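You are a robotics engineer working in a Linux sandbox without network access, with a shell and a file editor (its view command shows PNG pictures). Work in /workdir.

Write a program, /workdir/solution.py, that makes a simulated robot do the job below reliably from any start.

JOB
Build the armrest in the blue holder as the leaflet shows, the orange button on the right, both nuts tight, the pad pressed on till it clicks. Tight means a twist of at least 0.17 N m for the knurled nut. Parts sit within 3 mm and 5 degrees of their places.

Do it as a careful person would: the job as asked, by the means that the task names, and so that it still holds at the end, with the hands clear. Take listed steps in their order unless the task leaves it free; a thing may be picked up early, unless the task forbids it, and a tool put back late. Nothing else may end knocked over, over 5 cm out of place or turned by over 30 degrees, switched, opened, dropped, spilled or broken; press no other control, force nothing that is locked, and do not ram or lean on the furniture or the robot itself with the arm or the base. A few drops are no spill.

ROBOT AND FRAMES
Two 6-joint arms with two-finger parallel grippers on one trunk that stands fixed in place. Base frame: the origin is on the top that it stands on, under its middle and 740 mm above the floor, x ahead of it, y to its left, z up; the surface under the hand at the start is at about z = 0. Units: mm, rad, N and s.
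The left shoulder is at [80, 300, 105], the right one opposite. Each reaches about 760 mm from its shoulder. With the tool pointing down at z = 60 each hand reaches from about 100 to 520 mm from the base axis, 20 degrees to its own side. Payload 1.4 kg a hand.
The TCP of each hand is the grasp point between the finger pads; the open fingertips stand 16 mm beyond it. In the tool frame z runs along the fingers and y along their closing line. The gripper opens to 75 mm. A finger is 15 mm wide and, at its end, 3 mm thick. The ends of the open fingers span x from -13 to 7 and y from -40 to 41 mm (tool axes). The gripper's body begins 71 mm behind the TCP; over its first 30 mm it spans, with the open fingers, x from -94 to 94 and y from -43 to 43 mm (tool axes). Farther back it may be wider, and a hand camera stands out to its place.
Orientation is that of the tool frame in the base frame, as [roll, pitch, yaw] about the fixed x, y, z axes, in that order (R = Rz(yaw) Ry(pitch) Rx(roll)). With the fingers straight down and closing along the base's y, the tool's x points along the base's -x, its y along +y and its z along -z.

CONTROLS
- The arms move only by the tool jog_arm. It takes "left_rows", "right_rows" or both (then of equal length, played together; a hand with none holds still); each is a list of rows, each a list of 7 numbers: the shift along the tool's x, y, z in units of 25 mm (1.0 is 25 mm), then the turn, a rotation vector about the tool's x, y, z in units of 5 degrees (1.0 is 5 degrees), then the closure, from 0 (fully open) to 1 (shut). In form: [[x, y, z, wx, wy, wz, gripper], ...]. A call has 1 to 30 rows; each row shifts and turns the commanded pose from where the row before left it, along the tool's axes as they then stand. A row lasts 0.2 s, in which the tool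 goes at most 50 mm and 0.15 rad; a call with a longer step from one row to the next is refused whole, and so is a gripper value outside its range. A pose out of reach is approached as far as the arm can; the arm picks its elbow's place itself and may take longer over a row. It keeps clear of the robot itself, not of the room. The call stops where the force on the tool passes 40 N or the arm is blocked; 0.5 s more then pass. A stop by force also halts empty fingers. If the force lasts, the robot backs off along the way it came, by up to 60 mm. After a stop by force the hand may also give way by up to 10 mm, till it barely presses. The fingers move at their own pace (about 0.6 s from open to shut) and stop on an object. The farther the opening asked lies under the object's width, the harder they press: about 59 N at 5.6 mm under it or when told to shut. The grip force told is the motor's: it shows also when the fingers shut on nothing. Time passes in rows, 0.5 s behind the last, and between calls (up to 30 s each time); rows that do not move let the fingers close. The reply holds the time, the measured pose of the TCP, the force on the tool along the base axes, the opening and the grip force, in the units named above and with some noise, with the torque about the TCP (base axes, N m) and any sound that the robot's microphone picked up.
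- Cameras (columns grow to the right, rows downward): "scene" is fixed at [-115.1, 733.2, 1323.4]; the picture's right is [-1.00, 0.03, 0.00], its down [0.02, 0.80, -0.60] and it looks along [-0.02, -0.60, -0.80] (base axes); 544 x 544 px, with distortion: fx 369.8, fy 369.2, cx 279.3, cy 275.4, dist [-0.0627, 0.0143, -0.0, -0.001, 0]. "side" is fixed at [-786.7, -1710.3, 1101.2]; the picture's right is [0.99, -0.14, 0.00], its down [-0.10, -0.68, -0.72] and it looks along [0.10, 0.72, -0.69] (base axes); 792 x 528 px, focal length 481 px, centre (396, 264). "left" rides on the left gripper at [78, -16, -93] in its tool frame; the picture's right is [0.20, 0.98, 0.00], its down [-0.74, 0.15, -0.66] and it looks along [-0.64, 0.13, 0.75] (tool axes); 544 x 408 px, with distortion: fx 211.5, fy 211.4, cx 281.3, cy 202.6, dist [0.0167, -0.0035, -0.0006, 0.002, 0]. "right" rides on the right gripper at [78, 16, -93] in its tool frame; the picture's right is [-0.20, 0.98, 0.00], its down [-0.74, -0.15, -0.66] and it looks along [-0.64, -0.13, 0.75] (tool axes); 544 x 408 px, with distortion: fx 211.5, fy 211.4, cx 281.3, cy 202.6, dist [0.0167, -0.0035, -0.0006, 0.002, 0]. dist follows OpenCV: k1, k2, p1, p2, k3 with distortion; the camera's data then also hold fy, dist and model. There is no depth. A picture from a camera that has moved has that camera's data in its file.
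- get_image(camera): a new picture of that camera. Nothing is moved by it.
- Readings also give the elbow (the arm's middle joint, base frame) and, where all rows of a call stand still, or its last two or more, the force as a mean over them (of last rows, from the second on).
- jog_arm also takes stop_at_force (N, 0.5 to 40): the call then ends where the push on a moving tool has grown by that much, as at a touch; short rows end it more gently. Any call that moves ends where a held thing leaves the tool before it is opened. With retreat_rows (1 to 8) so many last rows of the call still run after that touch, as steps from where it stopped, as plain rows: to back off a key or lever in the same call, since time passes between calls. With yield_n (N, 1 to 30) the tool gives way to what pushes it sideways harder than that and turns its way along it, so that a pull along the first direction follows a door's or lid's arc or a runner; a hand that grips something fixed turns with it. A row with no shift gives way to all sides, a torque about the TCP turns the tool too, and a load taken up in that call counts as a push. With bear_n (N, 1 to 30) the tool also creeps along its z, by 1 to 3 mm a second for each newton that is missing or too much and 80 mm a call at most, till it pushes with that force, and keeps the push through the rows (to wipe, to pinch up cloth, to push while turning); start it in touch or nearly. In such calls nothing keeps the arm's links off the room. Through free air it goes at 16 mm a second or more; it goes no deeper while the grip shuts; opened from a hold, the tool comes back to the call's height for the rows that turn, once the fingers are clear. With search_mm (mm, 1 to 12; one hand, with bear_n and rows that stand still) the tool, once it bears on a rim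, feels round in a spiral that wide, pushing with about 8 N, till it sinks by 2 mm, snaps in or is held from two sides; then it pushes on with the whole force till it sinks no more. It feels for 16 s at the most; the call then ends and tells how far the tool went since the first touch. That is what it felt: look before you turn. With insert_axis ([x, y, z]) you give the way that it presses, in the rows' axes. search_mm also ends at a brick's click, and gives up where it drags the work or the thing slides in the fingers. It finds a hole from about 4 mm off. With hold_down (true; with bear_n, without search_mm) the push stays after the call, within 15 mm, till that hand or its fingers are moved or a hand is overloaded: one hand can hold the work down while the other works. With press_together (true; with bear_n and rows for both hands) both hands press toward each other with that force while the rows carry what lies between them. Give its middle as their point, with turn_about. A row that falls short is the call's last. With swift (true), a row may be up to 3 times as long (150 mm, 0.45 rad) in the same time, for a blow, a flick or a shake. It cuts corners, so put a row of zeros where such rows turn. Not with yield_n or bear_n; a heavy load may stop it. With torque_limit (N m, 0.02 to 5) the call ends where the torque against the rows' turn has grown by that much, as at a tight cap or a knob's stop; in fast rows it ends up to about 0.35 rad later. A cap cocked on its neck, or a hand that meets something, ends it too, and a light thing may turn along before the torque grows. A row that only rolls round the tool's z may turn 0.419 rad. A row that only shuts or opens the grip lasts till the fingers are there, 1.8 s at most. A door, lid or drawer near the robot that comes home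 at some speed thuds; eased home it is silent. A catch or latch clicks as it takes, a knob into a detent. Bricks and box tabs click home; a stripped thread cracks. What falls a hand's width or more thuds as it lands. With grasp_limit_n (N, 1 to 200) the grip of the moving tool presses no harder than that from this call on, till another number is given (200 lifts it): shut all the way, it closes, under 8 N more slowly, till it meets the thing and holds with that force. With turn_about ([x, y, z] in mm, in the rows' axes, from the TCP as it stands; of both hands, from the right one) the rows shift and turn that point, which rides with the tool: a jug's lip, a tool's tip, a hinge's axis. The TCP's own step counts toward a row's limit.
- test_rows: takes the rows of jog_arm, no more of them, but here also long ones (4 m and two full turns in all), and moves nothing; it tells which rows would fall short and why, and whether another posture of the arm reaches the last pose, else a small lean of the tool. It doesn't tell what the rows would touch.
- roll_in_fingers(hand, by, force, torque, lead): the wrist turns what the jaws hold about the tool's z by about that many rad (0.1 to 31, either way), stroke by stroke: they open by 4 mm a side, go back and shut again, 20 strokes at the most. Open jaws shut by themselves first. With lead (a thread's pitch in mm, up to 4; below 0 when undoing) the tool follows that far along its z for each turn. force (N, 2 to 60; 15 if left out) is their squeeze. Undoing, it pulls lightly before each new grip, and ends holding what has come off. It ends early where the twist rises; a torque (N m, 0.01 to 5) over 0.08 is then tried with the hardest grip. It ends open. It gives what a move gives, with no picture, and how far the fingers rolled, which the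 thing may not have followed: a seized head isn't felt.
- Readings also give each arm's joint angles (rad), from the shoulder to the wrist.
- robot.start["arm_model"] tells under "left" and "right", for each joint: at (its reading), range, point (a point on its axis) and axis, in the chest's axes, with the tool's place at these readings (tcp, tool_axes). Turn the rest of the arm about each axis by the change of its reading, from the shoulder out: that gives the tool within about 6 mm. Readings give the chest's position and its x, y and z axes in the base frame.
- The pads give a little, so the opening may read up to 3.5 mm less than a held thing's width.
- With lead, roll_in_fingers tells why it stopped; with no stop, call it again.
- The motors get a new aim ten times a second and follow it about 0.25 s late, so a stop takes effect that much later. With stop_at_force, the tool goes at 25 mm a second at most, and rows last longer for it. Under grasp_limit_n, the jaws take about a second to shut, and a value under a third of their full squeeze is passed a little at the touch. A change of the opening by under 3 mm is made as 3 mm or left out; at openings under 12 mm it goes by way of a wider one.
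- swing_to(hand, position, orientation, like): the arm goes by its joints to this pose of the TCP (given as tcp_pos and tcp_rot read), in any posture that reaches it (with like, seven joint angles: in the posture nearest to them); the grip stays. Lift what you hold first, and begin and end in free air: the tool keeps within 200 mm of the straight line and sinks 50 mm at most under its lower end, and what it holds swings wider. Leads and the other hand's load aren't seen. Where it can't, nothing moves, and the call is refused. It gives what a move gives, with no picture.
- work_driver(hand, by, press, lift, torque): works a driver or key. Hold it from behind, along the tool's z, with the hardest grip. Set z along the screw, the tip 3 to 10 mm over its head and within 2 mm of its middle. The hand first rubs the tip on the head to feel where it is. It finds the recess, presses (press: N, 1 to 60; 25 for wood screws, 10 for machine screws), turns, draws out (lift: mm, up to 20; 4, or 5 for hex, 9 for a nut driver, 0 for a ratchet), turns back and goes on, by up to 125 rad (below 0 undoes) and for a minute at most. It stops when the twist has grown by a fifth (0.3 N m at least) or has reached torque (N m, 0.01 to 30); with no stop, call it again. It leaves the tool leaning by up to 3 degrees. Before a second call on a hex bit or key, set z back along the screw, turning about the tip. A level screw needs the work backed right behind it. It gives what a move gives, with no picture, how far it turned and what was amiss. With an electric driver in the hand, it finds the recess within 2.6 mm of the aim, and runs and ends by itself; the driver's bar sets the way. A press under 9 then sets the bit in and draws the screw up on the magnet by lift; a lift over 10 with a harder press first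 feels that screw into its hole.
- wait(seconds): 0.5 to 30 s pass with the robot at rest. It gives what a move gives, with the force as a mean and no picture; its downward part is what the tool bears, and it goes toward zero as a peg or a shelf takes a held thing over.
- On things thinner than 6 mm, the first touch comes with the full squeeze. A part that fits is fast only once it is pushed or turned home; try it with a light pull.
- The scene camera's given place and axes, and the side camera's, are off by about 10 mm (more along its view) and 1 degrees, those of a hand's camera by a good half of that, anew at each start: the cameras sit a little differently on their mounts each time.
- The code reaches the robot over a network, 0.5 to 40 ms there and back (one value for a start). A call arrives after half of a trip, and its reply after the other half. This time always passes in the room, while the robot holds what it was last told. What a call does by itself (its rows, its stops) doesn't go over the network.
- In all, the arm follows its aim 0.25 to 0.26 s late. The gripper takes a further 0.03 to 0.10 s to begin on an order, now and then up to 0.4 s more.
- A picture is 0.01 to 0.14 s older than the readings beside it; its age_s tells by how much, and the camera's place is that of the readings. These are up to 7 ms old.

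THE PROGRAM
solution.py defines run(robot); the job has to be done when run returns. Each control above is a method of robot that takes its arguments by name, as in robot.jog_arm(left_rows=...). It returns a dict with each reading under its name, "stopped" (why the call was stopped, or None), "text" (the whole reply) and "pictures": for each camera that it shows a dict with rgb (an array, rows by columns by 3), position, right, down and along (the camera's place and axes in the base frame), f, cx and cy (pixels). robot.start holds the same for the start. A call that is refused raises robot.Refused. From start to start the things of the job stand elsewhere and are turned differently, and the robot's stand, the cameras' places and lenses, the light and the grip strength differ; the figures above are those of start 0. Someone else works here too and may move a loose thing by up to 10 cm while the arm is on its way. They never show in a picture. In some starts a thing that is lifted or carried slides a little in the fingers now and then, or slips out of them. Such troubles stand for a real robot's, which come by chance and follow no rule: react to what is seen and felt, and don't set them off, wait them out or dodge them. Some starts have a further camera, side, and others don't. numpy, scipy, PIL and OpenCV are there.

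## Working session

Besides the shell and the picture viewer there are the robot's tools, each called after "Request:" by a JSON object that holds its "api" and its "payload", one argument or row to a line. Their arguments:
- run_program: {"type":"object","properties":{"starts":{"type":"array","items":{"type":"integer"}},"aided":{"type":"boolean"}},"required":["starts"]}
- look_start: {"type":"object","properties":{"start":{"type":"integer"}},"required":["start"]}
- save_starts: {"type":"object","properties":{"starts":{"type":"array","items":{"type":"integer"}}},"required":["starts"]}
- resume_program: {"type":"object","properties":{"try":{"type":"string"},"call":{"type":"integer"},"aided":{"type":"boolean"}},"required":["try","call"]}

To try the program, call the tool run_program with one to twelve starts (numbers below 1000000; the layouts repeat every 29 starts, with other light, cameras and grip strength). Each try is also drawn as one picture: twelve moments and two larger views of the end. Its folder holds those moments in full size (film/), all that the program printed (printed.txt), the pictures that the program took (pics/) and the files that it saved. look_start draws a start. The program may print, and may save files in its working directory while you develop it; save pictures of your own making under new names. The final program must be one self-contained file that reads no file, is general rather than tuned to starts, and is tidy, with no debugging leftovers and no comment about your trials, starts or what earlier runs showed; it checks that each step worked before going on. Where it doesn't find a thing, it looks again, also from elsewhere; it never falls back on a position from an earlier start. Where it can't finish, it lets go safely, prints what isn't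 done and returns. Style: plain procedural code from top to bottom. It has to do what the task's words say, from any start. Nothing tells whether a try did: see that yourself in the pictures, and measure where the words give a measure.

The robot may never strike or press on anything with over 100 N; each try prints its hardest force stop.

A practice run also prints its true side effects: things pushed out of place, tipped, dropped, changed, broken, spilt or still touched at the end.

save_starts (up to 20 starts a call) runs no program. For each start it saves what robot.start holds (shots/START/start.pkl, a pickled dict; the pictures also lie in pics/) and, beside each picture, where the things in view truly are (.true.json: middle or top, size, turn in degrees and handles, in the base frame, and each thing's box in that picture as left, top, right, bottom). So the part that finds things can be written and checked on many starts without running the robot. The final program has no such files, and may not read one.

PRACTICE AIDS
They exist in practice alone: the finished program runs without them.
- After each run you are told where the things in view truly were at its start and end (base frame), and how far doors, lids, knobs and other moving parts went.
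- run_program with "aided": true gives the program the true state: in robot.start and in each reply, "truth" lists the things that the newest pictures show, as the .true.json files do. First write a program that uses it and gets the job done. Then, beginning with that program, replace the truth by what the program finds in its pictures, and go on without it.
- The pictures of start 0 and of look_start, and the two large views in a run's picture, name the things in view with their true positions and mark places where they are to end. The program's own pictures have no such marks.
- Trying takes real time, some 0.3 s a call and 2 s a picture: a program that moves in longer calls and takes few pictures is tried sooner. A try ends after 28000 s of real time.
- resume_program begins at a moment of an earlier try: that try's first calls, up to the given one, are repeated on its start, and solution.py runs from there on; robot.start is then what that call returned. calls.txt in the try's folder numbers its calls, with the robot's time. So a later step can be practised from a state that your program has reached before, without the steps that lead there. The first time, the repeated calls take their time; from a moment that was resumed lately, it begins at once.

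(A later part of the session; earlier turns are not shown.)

View /workdir/view/a.png

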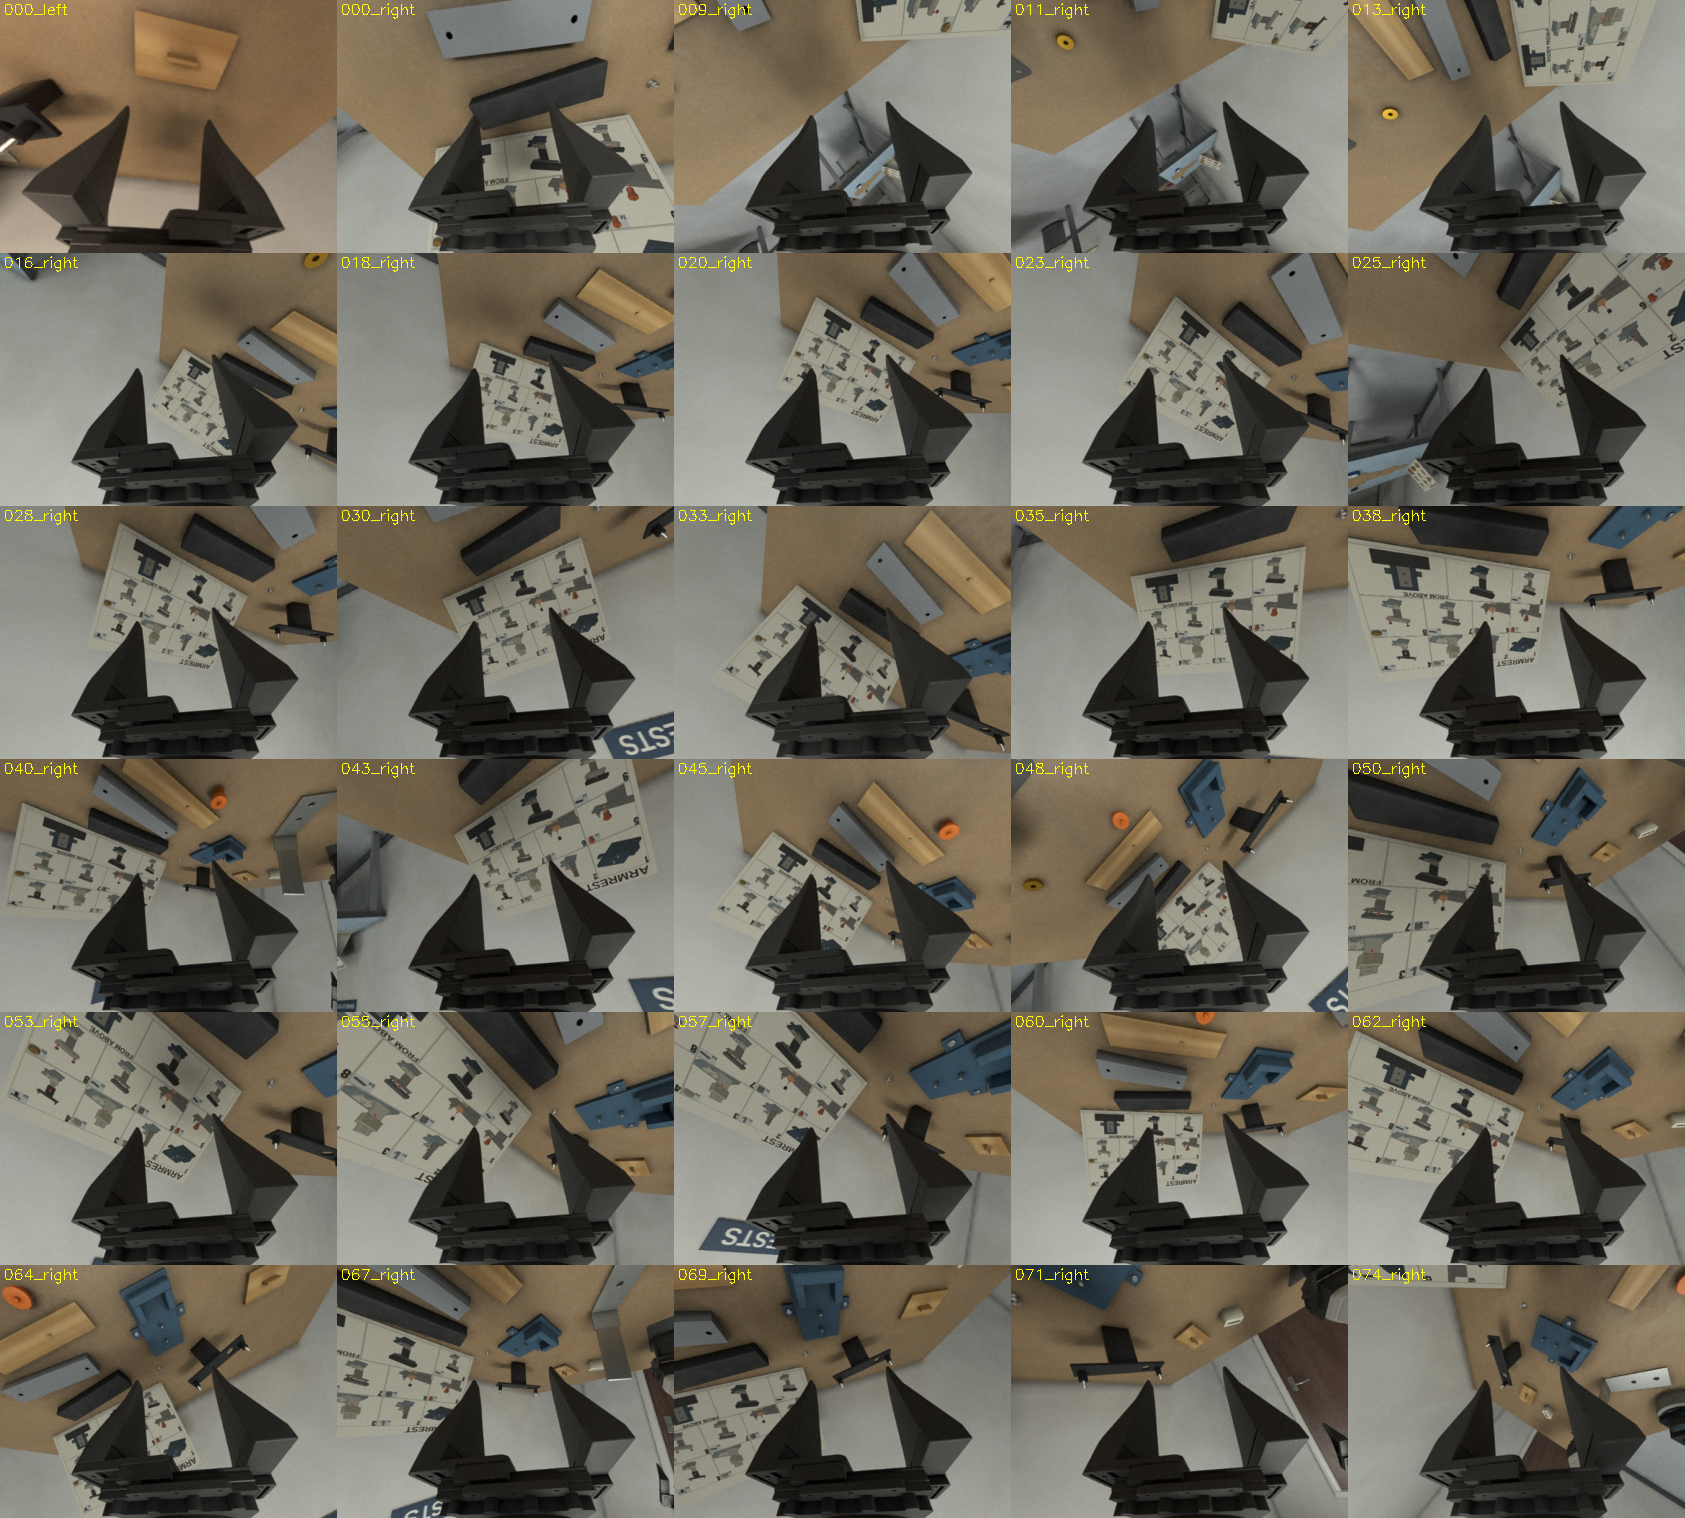

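```bash
cd /workdir; wc -l src/*.py dev/*.py; cat src/a_geo.py src/b_shapes.py src/c_parts.py
```

```text
   166 src/a_geo.py
    85 src/b_shapes.py
    46 src/c_parts.py
   276 src/d_arm.py
   293 src/e_see.py
   109 src/g_plan.py
    55 src/h_steer.py
   195 src/i_handle.py
    72 src/j_nuts.py
   104 dev/b.py
    71 dev/base0.py
    15 dev/build.py
    12 dev/calls.py
    13 dev/cam.py
    22 dev/carve.py
    33 dev/carve2.py
    30 dev/dims.py
    38 dev/feas.py
    51 dev/fitdims.py
    51 dev/fitfinger.py
    68 dev/fitk.py
    17 dev/k0.py
    33 dev/kin.py
    25 dev/lay.py
    42 dev/lib.py
    14 dev/mont.py
    35 dev/replay.py
    76 dev/sfm.py
    19 dev/showclose.py
  1297 dev/sol.py
   665 dev/sol2.py
    48 dev/spy.py
     3 dev/t.py
    24 dev/t2.py
    16 dev/t3.py
    13 dev/truth.py
    52 dev/x_close.py
    24 dev/x_fine.py
    56 dev/x_nut.py
    51 dev/x_nut2.py
    41 dev/x_nut3.py
    26 dev/x_pad.py
    36 dev/x_phys.py
    17 dev/zoom.py
  4435 total
"""Builds the armrest in the blue holder, step by step as the leaflet shows.

The hand cameras calibrate the arms and find the parts by matching edge models.
Every part is then picked up, measured in the fingers and guided onto its seat.
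Units are mm, rad, N and s; poses are 4 x 4 matrices in the base frame.
"""
import itertools
from types import SimpleNamespace

import cv2
import numpy as np
from scipy.sparse.csgraph import dijkstra
from scipy.spatial import ConvexHull
from scipy.spatial.transform import Rotation

DEG = np.pi / 180
UP = np.array([0., 0., 1.])
HANDS = ("left", "right")
OTHER = {"left": "right", "right": "left"}

state = SimpleNamespace(robot=None, reading=None, arms={}, things={}, shots=[], rng=np.random.default_rng(0))


class Trouble(Exception):
    """A step did not go as planned."""


# ---------------------------------------------------------------- geometry

def turn(axis, angle):
    """Rotation matrices about the x (0), y (1) or z (2) axis."""
    angle = np.asarray(angle, float)
    i, j = (axis + 1) % 3, (axis + 2) % 3
    R = np.zeros(angle.shape + (3, 3))
    R[..., axis, axis] = 1
    R[..., i, i] = R[..., j, j] = np.cos(angle)
    R[..., j, i] = np.sin(angle)
    R[..., i, j] = -R[..., j, i]
    return R


def frame(p=(0, 0, 0), R=np.eye(3)):
    p = np.asarray(p, float)
    T = np.zeros(np.broadcast_shapes(p.shape[:-1], R.shape[:-2]) + (4, 4))
    T[..., :3, :3], T[..., :3, 3], T[..., 3, 3] = R, p, 1
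    return T


def inverse(T):
    R = np.swapaxes(T[..., :3, :3], -1, -2)
    return frame(-(R @ T[..., :3, 3:])[..., 0], R)


def carry(T, points):
    return np.asarray(points, float) @ np.swapaxes(T[..., :3, :3], -1, -2) + (
        T[..., None, :3, 3] if T.ndim > 2 else T[:3, 3])


def shifted(T, by):
    return frame(T[..., :3, 3] + by, T[..., :3, :3])


def nudged(T, d):
    """T shifted by d[:3] and turned by d[3:] about its own origin, both along the base axes."""
    return frame(T[:3, 3] + d[:3], Rotation.from_rotvec(d[3:]).as_matrix() @ T[:3, :3])


def gap(A, B):
    """The nudge that takes pose A to pose B."""
    return np.r_[B[:3, 3] - A[:3, 3], Rotation.from_matrix(B[:3, :3] @ A[:3, :3].T).as_rotvec()]


def unit(v):
    return v / np.maximum(np.linalg.norm(v, axis=-1, keepdims=True), 1e-9)


def norm(v):
    return np.linalg.norm(v, axis=-1)


def heading(T):
    return np.arctan2(T[1, 0], T[0, 0])


def pointing(yaw, lean, roll=0.):
    """Tool axes: fingers down, leaned towards the direction yaw, then rolled about themselves."""
    return turn(2, yaw) @ turn(1, np.pi - np.asarray(lean)) @ turn(2, roll)


# ---------------------------------------------------------------- arm kinematics

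MIRROR = {"left": -1, "right": 1}
FOOT = {"left": np.array([60., 300., 105.]), "right": np.array([60., -300., 105.])}
UPPER_ARM, FOREARM, WRIST, TOOL = 264., np.array([-60., 0., 245.]), 74., np.array([44., 0., 166.35])
LOWEST = np.array([-2.4, -1.3, .35, -1.5, .3, -2.0])
HIGHEST = np.array([2.4, 2.0, 2.85, 1.5, 2.84, 2.0])
LINK_MASS = (0., 1.47, .98, .47, .4, .7)

# What the readings leave out: joint offsets, sag under load, gear slack, and the seats of the camera and the arm.
OFFSET, SAG, SLACK, MOUNT, SEAT = (slice(i, i + 6) for i in range(0, 30, 6))
USUAL_ERRORS = np.r_[np.zeros(6), 0, .0009, .0005, .0085, .017, 0, -.0025, -.0008, -.0004, -.001, -.0014, -.0012, np.zeros(12)]
ERROR_SPREAD = np.r_[np.full(6, .04), 1e-5, .001, .002, .004, .005, 1e-5, np.full(6, .0006),
                     4, 4, 4, .007, .007, .007, 8, 5, 5, .015, .015, 1e-5]


def foot_of(hand, as_read):
    """Where the arm is mounted, as the robot's readings take it or as the cameras have found it."""
    return frame(FOOT[hand]) if as_read else nudged(frame(FOOT[hand]), state.arms[hand].errors[SEAT])


def linkage(hand, q, as_read=False):
    """A point on each joint's axis, the axes and the tool pose, for one or many sets of joint angles."""
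    s, q, foot = MIRROR[hand], np.asarray(q, float), foot_of(hand, as_read)
    R = foot[:3, :3] @ turn(2, s * q[..., 0])
    swing_axis, pitch_axis, shoulder = s * R[..., 2], R[..., 1], foot[:3, 3] + 20 * R[..., 0]
    R = R @ turn(1, q[..., 1])
    elbow = shoulder + UPPER_ARM * R[..., 2]
    R = R @ turn(1, q[..., 2])
    wrist = elbow + R @ FOREARM
    R = R @ turn(1, q[..., 3])
    centre, swivel_axis = wrist + WRIST * R[..., 2], s * R[..., 0]
    R = R @ turn(0, s * (q[..., 4] - np.pi / 2)) @ turn(2, s * q[..., 5])
    points = np.stack([foot[:3, 3] + 0 * shoulder, shoulder, elbow, wrist, centre, centre], -2)
    axes = np.stack([swing_axis, pitch_axis, pitch_axis, pitch_axis, swivel_axis, s * R[..., 2]], -2)
    return points, axes, frame(centre + R @ TOOL, R)


def solve_joints(hand, T, as_read=False):
    """Joint angles for one or many tool poses; NaN where the arm is too short."""
    T = inverse(foot_of(hand, as_read)) @ T
    s, R = MIRROR[hand], T[..., :3, :3]
    w = T[..., :3, 3] - R @ TOOL
    swing = np.arctan2(w[..., 1], w[..., 0])
    M = turn(2, -swing) @ R
    pitch = (np.arctan2(M[..., 0, 2], M[..., 2, 2]) + 1) % (2 * np.pi) - 1
    r, z = norm(w[..., :2]) - 20 - WRIST * np.sin(pitch), w[..., 2] - WRIST * np.cos(pitch)
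    length = norm(FOREARM)
    cosine = (r * r + z * z - UPPER_ARM ** 2 - length ** 2) / (2 * UPPER_ARM * length)
    bend = np.arccos(np.where(abs(cosine) <= 1, cosine, np.nan))
    shoulder = np.arctan2(r, z) - np.arctan2(length * np.sin(bend), UPPER_ARM + length * np.cos(bend))
    elbow = bend - np.arctan2(FOREARM[0], FOREARM[2])
    return np.stack([s * swing, shoulder, elbow, pitch - shoulder - elbow,
                     np.pi / 2 - s * np.arcsin(np.clip(M[..., 1, 2], -1, 1)),
                     s * np.arctan2(M[..., 1, 0], M[..., 1, 1])], -1)


def jacobian(hand, q, point):
    """How a point on the tool shifts and turns with each joint (6 x 6)."""
    points, axes, _ = linkage(hand, q)
    return np.c_[np.cross(axes, point - points), axes].T


def load_torque(hand, q, burden):
    """The torque (N m) on each joint from a burden: a mass (kg) times its place [x, y, z, 1] in the tool frame."""
    points, axes, T = linkage(hand, q)
    return (np.cross((T @ burden)[..., None, :3] - burden[3] * points, -9.81e-3 * UP) * axes).sum(-1)


def own_weight(hand, q, burden):
    """The torque (N m) that the weight of the arm and of its burden puts on each joint."""
    points, axes, T = linkage(hand, q)
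    middles = (points + np.roll(points, -1, -2)) / 2
    middles[..., 5, :] = points[..., 5, :] + 80 * T[..., :3, 2]
    mass = np.array(LINK_MASS)[:, None]
    beyond = np.flip(np.cumsum(np.flip(mass * middles, -2), -2), -2) - np.cumsum(mass[::-1], 0)[::-1] * points
    return (np.cross(beyond, -9.81e-3 * UP) * axes).sum(-1) + load_torque(hand, q, burden)


# ---------------------------------------------------------------- shapes

def block(x, y, z):
    """Corners of a box; a single number stands for a width that is centred on zero."""
    spans = [(-s / 2, s / 2) if np.isscalar(s) else s for s in (x, y, z)]
    return np.array(list(itertools.product(*spans)), float)


def circle(x, y, z, diameter, sides=20):
    a = np.arange(sides) * 2 * np.pi / sides
    return np.c_[x + diameter / 2 * np.cos(a), y + diameter / 2 * np.sin(a), z + 0 * a]


def peg(x, y, *levels):
    """Corners of an upright round piece, given as (height, diameter) levels."""
    return np.vstack([circle(x, y, z, diameter) for z, diameter in levels])


def oblong(x, y, z):
    return block(x, y, (z, z))[[0, 4, 6, 2]]


def rounded(x, y, z, radius):
    """Corners of a box from height zero to z whose edges are all rounded."""
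    a, b = (angles.ravel() for angles in np.meshgrid(*[np.arange(4) * np.pi / 6] * 2))
    bulge = np.unique(np.c_[np.cos(a) * np.cos(b), np.cos(a) * np.sin(b), np.sin(a)].round(6), axis=0)
    return np.vstack([corner + np.sign(corner) * (bulge - 1) * radius for corner in block(x, y, z)]) + UP * z / 2


def tube(x, y, z, radius):
    """Corners of a box from height zero to z whose upright edges are rounded."""
    corners = rounded(x, y, z, radius)
    return np.c_[corners[:, :2], np.where(corners[:, 2] > z / 2, z, 0)][abs(abs(corners[:, 2] - z / 2) - z / 2 + radius) < .01]


def bevelled(x, y, z, bevel):
    """Corners of a box whose top edges are cut off."""
    return np.vstack([block(x, y, (z[0], z[1] - bevel)), oblong(np.add(x, (bevel, -bevel)), np.add(y, (bevel, -bevel)), z[1])])


def facets(corners):
    """The planes of a convex piece and its edges, each with the normals of the faces on both sides."""
    hull = ConvexHull(corners)
    edges = []
    for i, (triangle, neighbours) in enumerate(zip(hull.simplices, hull.neighbors)):
        for k, j in enumerate(neighbours):
            if i < j and hull.equations[i, :3] @ hull.equations[j, :3] < .999:
                edges.append((*corners[np.delete(triangle, k)], hull.equations[i, :3], hull.equations[j, :3]))
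    return np.unique(hull.equations.round(4), axis=0), edges


def depth(pieces, points):
    """How far the points lie outside the nearest convex piece (below zero: inside)."""
    return np.min([(points @ planes[:, :3].T + planes[:, 3]).max(-1) for planes in pieces], 0)


def shape(*pieces, rims=(), spacing=5., edges_above=-np.inf, tilts=(), centre=None, coiled=False, **traits):
    """A solid of convex pieces, with points along its edges and along the rims of its holes."""
    solids, edges = zip(*map(facets, pieces))
    edges = sum(edges, [])
    for rim, side in rims:
        edges += [(a, b, side, side) for a, b in zip(rim, np.roll(rim, 1, 0))]
    rows = []
    for a, b, n1, n2 in edges:
        count = max(1, round(norm(b - a) / spacing))
        rows += [(a + (b - a) * (i + .5) / count, unit(b - a), n1, n2, np.full(3, norm(b - a) / count))
                 for i in range(count)]
    at, along, n1, n2, length = np.array(rows).transpose(1, 0, 2)
    on_rim = (n1 == n2).all(1)
    angles = (np.arange(8)[:, None, None] + .5) * np.pi / 4
    buried = (depth(solids, at + .4 * (np.cos(angles) * n1 + np.sin(angles) * np.cross(along, n1))) < 0).sum(0)
    sharp = on_rim | ((n1 * n2).sum(1) < .82)
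    keep = (on_rim | np.where(sharp, (buried != 4) & (buried < 8), buried <= 4)) & (at[:, 2] > edges_above)
    corners = np.vstack(pieces)
    middle = (corners.min(0) + corners.max(0)) / 2
    outline = np.vstack([corners, at[keep]])
    outline = outline[np.unique((outline / 12).round(), axis=0, return_index=True)[1]]
    rests = [turn(axis, angle * DEG) for axis, angle in [(0, 0), *tilts]]
    rests = [frame(-np.r_[(R @ middle)[:2], (corners @ R[2]).min()], R) for R in rests]
    return SimpleNamespace(pieces=solids, rests=rests, centre=middle if centre is None else np.array(centre, float),
                            corners=corners, middle=middle, reach=norm(corners - middle).max(), outline=outline,
                           at=at[keep], along=along[keep], n1=n1[keep], n2=n2[keep], sharp=sharp[keep] & (not coiled), coiled=coiled,
                           length=length[keep, 0], **traits)


# ---------------------------------------------------------------- the things on the table

def site(point, axis, width, bite, dislike=0.):
    """A place to grip: the fingers close along that axis, and the point lies bite mm beyond the TCP."""
    return SimpleNamespace(point=np.array(point, float), axis=axis, width=width, bite=bite, dislike=dislike)


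STUD_X, BUTTON_X, HEAD_TOP, STUD_TOP = 75., 47., 101., 135.
ROUND = 24
SHAPES = {
    "holder": shape(block((-26.5, 134), 95, (0, 11.7)), bevelled((-20, -4), (-41, 41), (11.7, 42), 2),
                    *[bevelled((-4, 30), y, (11.7, 42), 2) for y in ((25.7, 41), (-41, -25.7))],
                    *[peg(x, 0, (11.7, 7.8), (23.3, 7.8), (26, 4.4)) for x in (60, 100)],
                    *[block((43, 66.5), y, (0, 7.8)) for y in ((47.5, 70), (-70, -47.5))], spins=1),
    "bracket": shape(block((3, 120), 50, (0, 6)), block(6, 50, (0, 48)),
                     np.vstack([block(6, 40, (48, 163)), oblong(2.5, 36.5, 165)]),
                     rims=[(circle(x, 0, 6, 9.5), UP) for x in (60, 100)], spins=1, mass=.55, centre=(28, 0, 44), tilts=[(0, 90), (0, -90), (1, -90)],
                     sites=[site((0, 0, z), 0, 6, 2) for z in (75, 110, 145)]),
    "sleeve": shape(rounded(54, 24, 40, 2), spacing=4, spins=2, mass=.04, tilts=[(0, 90), (1, 90)],
                    rims=[(oblong(40.7, 6.6, z), side * UP) for z, side in ((40, 1), (0, -1))],
                    sites=[site((x, 0, 22), 1, 24, 5, abs(x) / 50) for x in (-10, 0, 10)] + [site((0, 0, 22), 0, 54, 8, .3)]),
    "column": shape(tube(56, 26, 95, 3), block(176, 40, (95, HEAD_TOP)),
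                    *[peg(x, 0, (HEAD_TOP, 13.8), (121, 13.8)) for x in (STUD_X, -STUD_X)],
                    *[peg(x, 0, (121, 5.5), (133.7, 5.5), (STUD_TOP, 4)) for x in (STUD_X, -STUD_X)],
                    rims=[(circle(BUTTON_X, 0, z, 21.3), side * UP) for z, side in ((HEAD_TOP, 1), (95, -1))],
                    spins=1, mass=.15, centre=(0, 0, 65), tilts=[(0, 85.7), (0, -85.7)],
                    sites=[site((0, 0, 98), 1, 40, 3, .3)] + [site((0, 0, z), axis, width, bite, abs(z - 65) / 40)
                           for z in (45, 65) for axis, width, bite in ((1, 26, 4), (0, 56, 7))]),
    "button": shape(peg(0, 0, (0, 14), (2.8, 20), (22, 20)), peg(0, 0, (22, 28), (30, 28)),
                    peg(0, 0, (30, 6), (35.3, 6), (37.2, 3.8)), spacing=3, spins=ROUND, mass=.015,
                    tilts=[(0, 78.5), (0, 162)],
                    sites=[site((0, 0, 27), 1, 28, 11)]),
    "spring": shape(peg(0, 0, (0, 10.8), (11.5, 10.8)), spacing=1.5, spins=ROUND, mass=.002, coiled=True, tilts=[(0, 90)],
                    sites=[site((0, 0, 8.5), 1, 10.8, 12.5)]),
    "cover": shape(block(183, 47, (0, 26)), rims=[(circle(x, 0, 26, 7.6), UP) for x in (STUD_X, -STUD_X)],
                   spins=2, mass=.06, tilts=[(0, 90)], sites=[site((0, 0, 15), 1, 47, 6)]),
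    "nut": shape(peg(0, 0, (0, 21.8), (11, 21.8)), spacing=3, spins=ROUND, mass=.02, tilts=[(0, 90)],
                 rims=[(circle(0, 0, z, 6.5), side * UP) for z, side in ((11, 1), (0, -1))],
                 sites=[site((0, 0, 7.5), 1, 21.8, 11.5)]),
    "pad": shape(rounded(215, 58, 31, 4.7), spins=2, mass=.1, tilts=[(0, 90)], sites=[site((0, 0, 17), 1, 58, 6)]),
    "stand": shape(block(120, 70, (0, 11.7)), block(38.5, 5, (11.7, 31)), spins=2),
    "board": shape(block(210, 50, (0, 8)), spins=2),
    "leaflet": shape(block(420, 193, (0, 265)), spins=1),
}
```

```bash
cd /workdir; cat src/d_arm.py
```

```text
# ---------------------------------------------------------------- the robot's own body

FULL_OPENING = 75.
FINGER_LEVELS = ((15.6, (-6.7, 5), (0, 2.9)), (-11.6, (-30.4, 5.4), (.9, 7.4)), (-38, (-54.6, 5.5), (2.6, 18.3)),
                 (-54, (-92, 6), (3, 26)))
FINGER = [np.vstack([oblong(x, y, z) for z, x, y in pair]) for pair in zip(FINGER_LEVELS, FINGER_LEVELS[1:])]
FINGERS = {side: shape(*[piece * (1, side, 1) for piece in FINGER], spacing=3, edges_above=-34) for side in (1, -1)}
FINGER_BALLS = np.array([(x, thick / 2, z, thick / 2) for z, back, thick in (
    (14.2, -8, 3), (9, -12.5, 4), (2, -18.5, 5.2), (-7, -26.5, 6.8), (-18, -36, 10), (-30, -47, 15), (-43, -68, 21))
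    for x in np.linspace(back + thick / 2, 5.4 - thick / 2, 3 + (z < 0))])
BODY_BALLS = np.array([(x, y, -72, 18) for x in (-80, -57, -33, -10) for y in (-32, -11, 11, 32)]
                      + [(-44, 0, z, 38) for z in (-110, -140, -170)]
                      + [(x, 0, -122 + x / 6, 14) for x in (0, 22, 44, 66)], float)
LINK_RADII = (52., 46., 42.)
PARKED = np.array([-.9, -.4, 1.3, 1.2, 1.57, 0.])
FIXTURES = [np.array([[*FOOT[hand][:2], z, 62] for z in (0, 50, 100)]) for hand in HANDS] + [
    np.array([[0, 0, z, 60 if z == 0 else 32] for z in range(0, 900, 40)], float)]


def hand_balls(hand, opening):
    """Spheres (x, y, z, radius in tool axes) that stand for the gripper and its camera."""
    finger = FINGER_BALLS + (0, opening / 2, 0, 0)
    return np.vstack([finger, finger * (1, -1, 1, 1), BODY_BALLS, (86, 18 * MIRROR[hand], -104, 22)])


def arm_balls(hand, q, opening):
    """Centres and radii of the spheres that stand for a whole arm, for one or many sets of joint angles."""
    points, _, T = linkage(hand, q)
    balls, share = hand_balls(hand, opening), np.linspace(0, 1, 7)[1:, None]
    links = [points[..., None, i, :] * (1 - part) + points[..., None, i + 1, :] * part
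             for i, part in ((1, share), (2, share), (3, share[2::3]))]
    return (np.concatenate([carry(T, balls[:, :3])] + links, -2),
            np.r_[balls[:, 3], np.repeat(LINK_RADII, (6, 6, 2))])


def room_to(things, centres, radii):
    """The distance of each sphere from the nearest of the things and from the table."""
    room = centres[..., 2] - radii
    radii = np.broadcast_to(radii, room.shape)
    for thing in things:
        local = carry(inverse(thing.pose), centres)
        near = norm(local - thing.shape.middle) < thing.shape.reach + radii + 40
        if near.any():
            room[near] = np.minimum(room[near], depth(thing.shape.pieces, local[near]) - radii[near])
    return room


def room_between(centres, radii, balls):
    """The least distance between each set of spheres and some fixed spheres."""
    squares = (centres ** 2).sum(-1)[..., None] - 2 * centres @ balls[:, :3].T + (balls[:, :3] ** 2).sum(-1)
    return (np.sqrt(np.maximum(squares, 0)) - balls[:, 3] - radii[:, None]).min((-1, -2))


def standing(*but):
    """The things that have been found and that no hand holds."""
    return [thing for thing in state.things.values() if thing.hand is None and not any(thing is b for b in but)]


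def robot_room(hand, centres, radii, other_q=None):
    """The distance of an arm's spheres from the mast, the arms' feet and the other arm."""
    other = state.arms[OTHER[hand]]
    balls = np.column_stack(arm_balls(other.hand, other.q if other_q is None else other_q, other.opening))
    return np.min([room_between(centres, radii, FIXTURES[2]),
                   room_between(centres, radii + 25, FIXTURES[HANDS.index(other.hand)]),
                   room_between(centres[..., :-14, :], radii[:-14], FIXTURES[HANDS.index(hand)]),
                   room_between(centres[..., 1::3, :], radii[1::3] + 25, balls[1::3])], 0)


def travel_room(hand, q):
    """The free room round the arm, and round what it holds, at each set of joint angles."""
    arm = state.arms[hand]
    centres, radii = arm_balls(hand, q, arm.opening)
    others = standing()
    room = np.minimum(room_to(others, centres, radii).min(-1), robot_room(hand, centres, radii))
    if arm.load:
        outline = carry(linkage(hand, q)[2] @ arm.load.pose, arm.load.shape.outline)
        other = state.arms[OTHER[hand]]
        balls = np.vstack(FIXTURES + [np.column_stack(arm_balls(other.hand, other.q, other.opening))[1::2]])
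        room = np.min([room, room_to(others, outline, 0.).min(-1),
                       room_between(outline, np.full(outline.shape[-2], 5.), balls)], 0)
    return room


# ---------------------------------------------------------------- calibration model

GEAR_PLAY = np.array([.0028, .001, .0012, .0012, .0016, .0012])


def true_angles(hand, motors, way, burden):
    """Where the links are when the motors read so and last went that way."""
    errors = state.arms[hand].errors
    return motors + errors[OFFSET] + errors[SAG] * own_weight(hand, motors, burden) + errors[SLACK] * way


def motor_angles(hand, q, way=0.):
    motors = q - state.arms[hand].errors[OFFSET]
    return motors + q - true_angles(hand, motors, way, state.arms[hand].burden)


def joint_margin(hand, q):
    """How far the motors stay from their limits (below zero: out of reach)."""
    motors = q - state.arms[hand].errors[OFFSET]
    return np.nan_to_num(np.minimum(motors - LOWEST, HIGHEST - motors).min(-1), nan=-1)


def note(reading):
    """Takes over a reply's readings."""
    state.reading = reading
    for hand, arm in state.arms.items():
        read = frame(reading[hand + "_tcp_pos"], Rotation.from_euler("xyz", reading[hand + "_tcp_rot"]).as_matrix())
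        motors = solve_joints(hand, read, as_read=True)
        arm.way = np.clip(arm.way + (motors - arm.motors) / GEAR_PLAY, -1, 1)
        arm.motors, arm.read, arm.opening = motors, read, reading[hand + "_width"]
        arm.q = true_angles(hand, motors, arm.way, arm.burden)
        arm.pose = linkage(hand, arm.q)[2]
    return reading


def connect(robot):
    state.robot = robot
    for hand in HANDS:
        state.arms[hand] = SimpleNamespace(hand=hand, errors=USUAL_ERRORS.copy(), motors=np.zeros(6), way=np.zeros(6),
                                           closure=0., load=None, burden=np.zeros(4), stance=None,
                                           lag=USUAL_LAG.copy(), lag_doubt=np.diag(LAG_SPREAD ** 2))
    note(robot.start)
    for arm in state.arms.values():
        arm.command, arm.way = arm.read, np.zeros(6)
        picture = robot.start["pictures"][arm.hand]
        arm.mount, arm.size = inverse(arm.read) @ camera_place(picture), picture["rgb"].shape
        arm.lens = np.array([[picture["f"], 0, picture["cx"]], [0, picture.get("fy", picture["f"]), picture["cy"]], [0, 0, 1]])
        arm.dist = np.array(picture.get("dist", np.zeros(5)), float)


# ---------------------------------------------------------------- moving

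# A soft joint rests away from its command by its friction, a bias and its give under the hand's weight and the load.
STIFFNESS = np.array([80., 80., 80., 10., 10., 10.])
LANDING_SPREAD = np.array([.0025, .004, .004, .0025, .0022, .0025])
USUAL_LAG = np.r_[.008, .012, .016, .016, .014, .012, np.zeros(6), .17, 1]
LAG_SPREAD = np.r_[np.full(6, .004), np.full(6, .004), .08, .4]
HAND_WEIGHT = np.array([0., 0., -40., 1.])


def lag_terms(hand, motors, ways):
    """What each of the arm's lag figures adds to the command, for the motors to get there going those ways."""
    sags = [-load_torque(hand, motors, burden) / STIFFNESS for burden in (HAND_WEIGHT, state.arms[hand].burden)]
    return np.concatenate([np.eye(6) * ways[..., None], np.eye(6) + 0 * ways[..., None], np.stack(sags, -1)], -1)


def learn_lag(hand, command, ways, moved):
    """Updates the lag figures from where the joints that were to move have come to rest."""
    arm, used = state.arms[hand], ways != 0
    terms = lag_terms(hand, arm.motors, ways)[used]
    seen = (command - arm.motors + .003 * ways * (moved * ways < .001))[used]
    fading = .04 * (np.arange(len(arm.lag)) < 12)
    lag = arm.lag + fading * (USUAL_LAG - arm.lag)
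    doubt = arm.lag_doubt + np.diag(fading * LAG_SPREAD ** 2)
    spread = terms @ doubt @ terms.T + np.diag((1.3 * LANDING_SPREAD[used]) ** 2)
    gain, most = doubt @ terms.T @ np.linalg.inv(spread), 2.5 * np.sqrt(np.diag(spread))
    arm.lag, arm.lag_doubt = lag + gain @ (seen - terms @ lag).clip(-most, most), doubt - gain @ terms @ doubt


def spaced(hand, start, waypoints, pace):
    """Motor angles, one set for each row, along straight lines in joint space through the waypoints."""
    path = []
    for last, goal in zip([start, *waypoints], waypoints):
        poses = linkage(hand, np.linspace(last, goal, 9), as_read=True)[2]
        steps = np.array([gap(a, b) for a, b in zip(poses, poses[1:])])
        count = int(8 * max(norm(steps[:, :3]).max() / 48, norm(steps[:, 3:]).max() / .145) / pace) + 1
        path += list(np.linspace(last, goal, count + 1)[1:])


def rows_for(hand, commands):
    """Rows that lead the commanded pose through the motor angles."""
    arm, rows = state.arms[hand], []
    path = spaced(hand, solve_joints(hand, arm.command, as_read=True), commands, 1.)
    for T in linkage(hand, path, as_read=True)[2]:
        step = inverse(arm.command) @ T
        shift, spin = step[:3, 3].round(1), Rotation.from_matrix(step[:3, :3]).as_rotvec().round(4)
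        arm.command = arm.command @ frame(shift, Rotation.from_rotvec(spin).as_matrix())
        rows.append([*shift / 25, *spin / (5 * DEG), arm.closure])
    return rows


def command_anew(hand):
    """Sets the commanded pose afresh, to hold the arm where it is, after rows that were not carried out."""
    arm = state.arms[hand]
    motors = (arm.motors + lag_terms(hand, arm.motors, np.zeros(6)) @ arm.lag).clip(LOWEST, HIGHEST)
    for T in (linkage(hand, motors, as_read=True)[2], arm.read):
        arm.command = T
        try:
            return note(state.robot.swing_to(hand=hand, position=list(T[:3, 3]), like=list(np.insert(motors, 2, 0)),
                                             orientation=list(Rotation.from_matrix(T[:3, :3]).as_euler("xyz"))))
        except state.robot.Refused:
            continue
    return None


def play(hand, rows, **options):
    """Sends the rows; returns why they were cut short, if they were."""
    for first in range(0, len(rows), 30):
        reply = note(state.robot.jog_arm(**{hand + "_rows": rows[first:first + 30]}, **options))
        if reply["stopped"] or "out of reach" in reply["text"]:
            command_anew(hand)
            return reply["stopped"] or "out of reach"
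    return None


def still(hand, count):
    return [[0.] * 6 + [state.arms[hand].closure]] * count


def drive(hand, path, free=True, push=0., **options):
    """Leads the motors along a path, each command ahead by the joint's lag; in free air that lag is learnt."""
    arm = state.arms[hand]
    trail = np.vstack([arm.motors, path])
    ways = np.sign(np.diff(trail, axis=0).round(4))
    pushing = load_torque(hand, path, np.array([4., 0, 15, 1])) / 9.81 / STIFFNESS * np.reshape(push, (-1, 1))
    commands = (path + pushing + lag_terms(hand, path, ways) @ arm.lag).clip(LOWEST - .03, HIGHEST + .03)
    stopped = play(hand, rows_for(hand, commands) + still(hand, 1), **options)
    if free and not stopped:
        learn_lag(hand, commands[-1], ways[-1] * (ways[-1] == ways[-2:][0]), (arm.motors - trail[-3:][0]))
    return stopped


def leg_is_free(hand, a, b, wanted):
    """Whether the straight line in joint space keeps the wanted room, or at least what its ends have."""
    count = int(abs(b - a).max() / .03) + 3
    room = travel_room(hand, np.linspace(a, b, count))
    away = np.linspace(0, abs(b - a).max(), count) * 40
    return (room >= np.minimum(wanted, np.minimum(room[0] - 1 + away, room[-1] - 1 + away[::-1]))).all()


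def route(hand, goal, wanted=22.):
    """Waypoints in joint space from the arm's place to the goal, clear of everything that is known."""
    start = state.arms[hand].q
    if leg_is_free(hand, start, goal, wanted):
        return [goal]
    ends = linkage(hand, np.array([start, goal]))[2]
    raised = [solve_joints(hand, shifted(T, UP * rise)) for T in ends for rise in (40, 90, 160)]
    tilted = [q - (0, back, 0, up, 0, 0) for q in (start, goal) for back, up in ((.15, 0), (.35, .1), (.6, .2))]
    spread = state.rng.normal(size=(160, 6)) * (.4, .35, .35, .35, .35, .5) - (0, .35, .1, .1, 0, 0)
    between = start + (goal - start) * state.rng.random((160, 1)) + spread * np.linspace(.3, 1.5, 160)[:, None]
    nodes = np.vstack([raised, tilted, between])
    nodes = nodes[joint_margin(hand, nodes) > .02]
    nodes = np.vstack([start, goal, nodes[travel_room(hand, nodes) > wanted][:70]])
    lengths = norm((nodes[:, None] - nodes) * (1.5, 1.5, 1.2, .8, .8, .5)) + .1
    checked = set()
    for _ in range(250):
        costs, before = dijkstra(lengths, indices=0, return_predecessors=True)
        if not np.isfinite(costs[1]):
            break
        path = [1]
        while path[0]:
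            path.insert(0, before[path[0]])
        for i, j in zip(path, path[1:]):
            if (i, j) not in checked and not leg_is_free(hand, nodes[i], nodes[j], wanted):
                lengths[i, j] = lengths[j, i] = np.inf
                break
            checked.add((i, j))
        else:
            return list(nodes[path[1:]])
    if wanted > 10:
        return route(hand, goal, wanted / 2)
    raise Trouble(f"no free way for the {hand} arm")


def travel(hand, q):
    """Moves the arm through free air to these joint angles."""
    arm = state.arms[hand]
    waypoints = [motor_angles(hand, waypoint) for waypoint in route(hand, q)]
    if drive(hand, spaced(hand, arm.motors, waypoints, .55 if arm.load else .85)):
        raise Trouble(f"the {hand} arm was stopped on its way")
```

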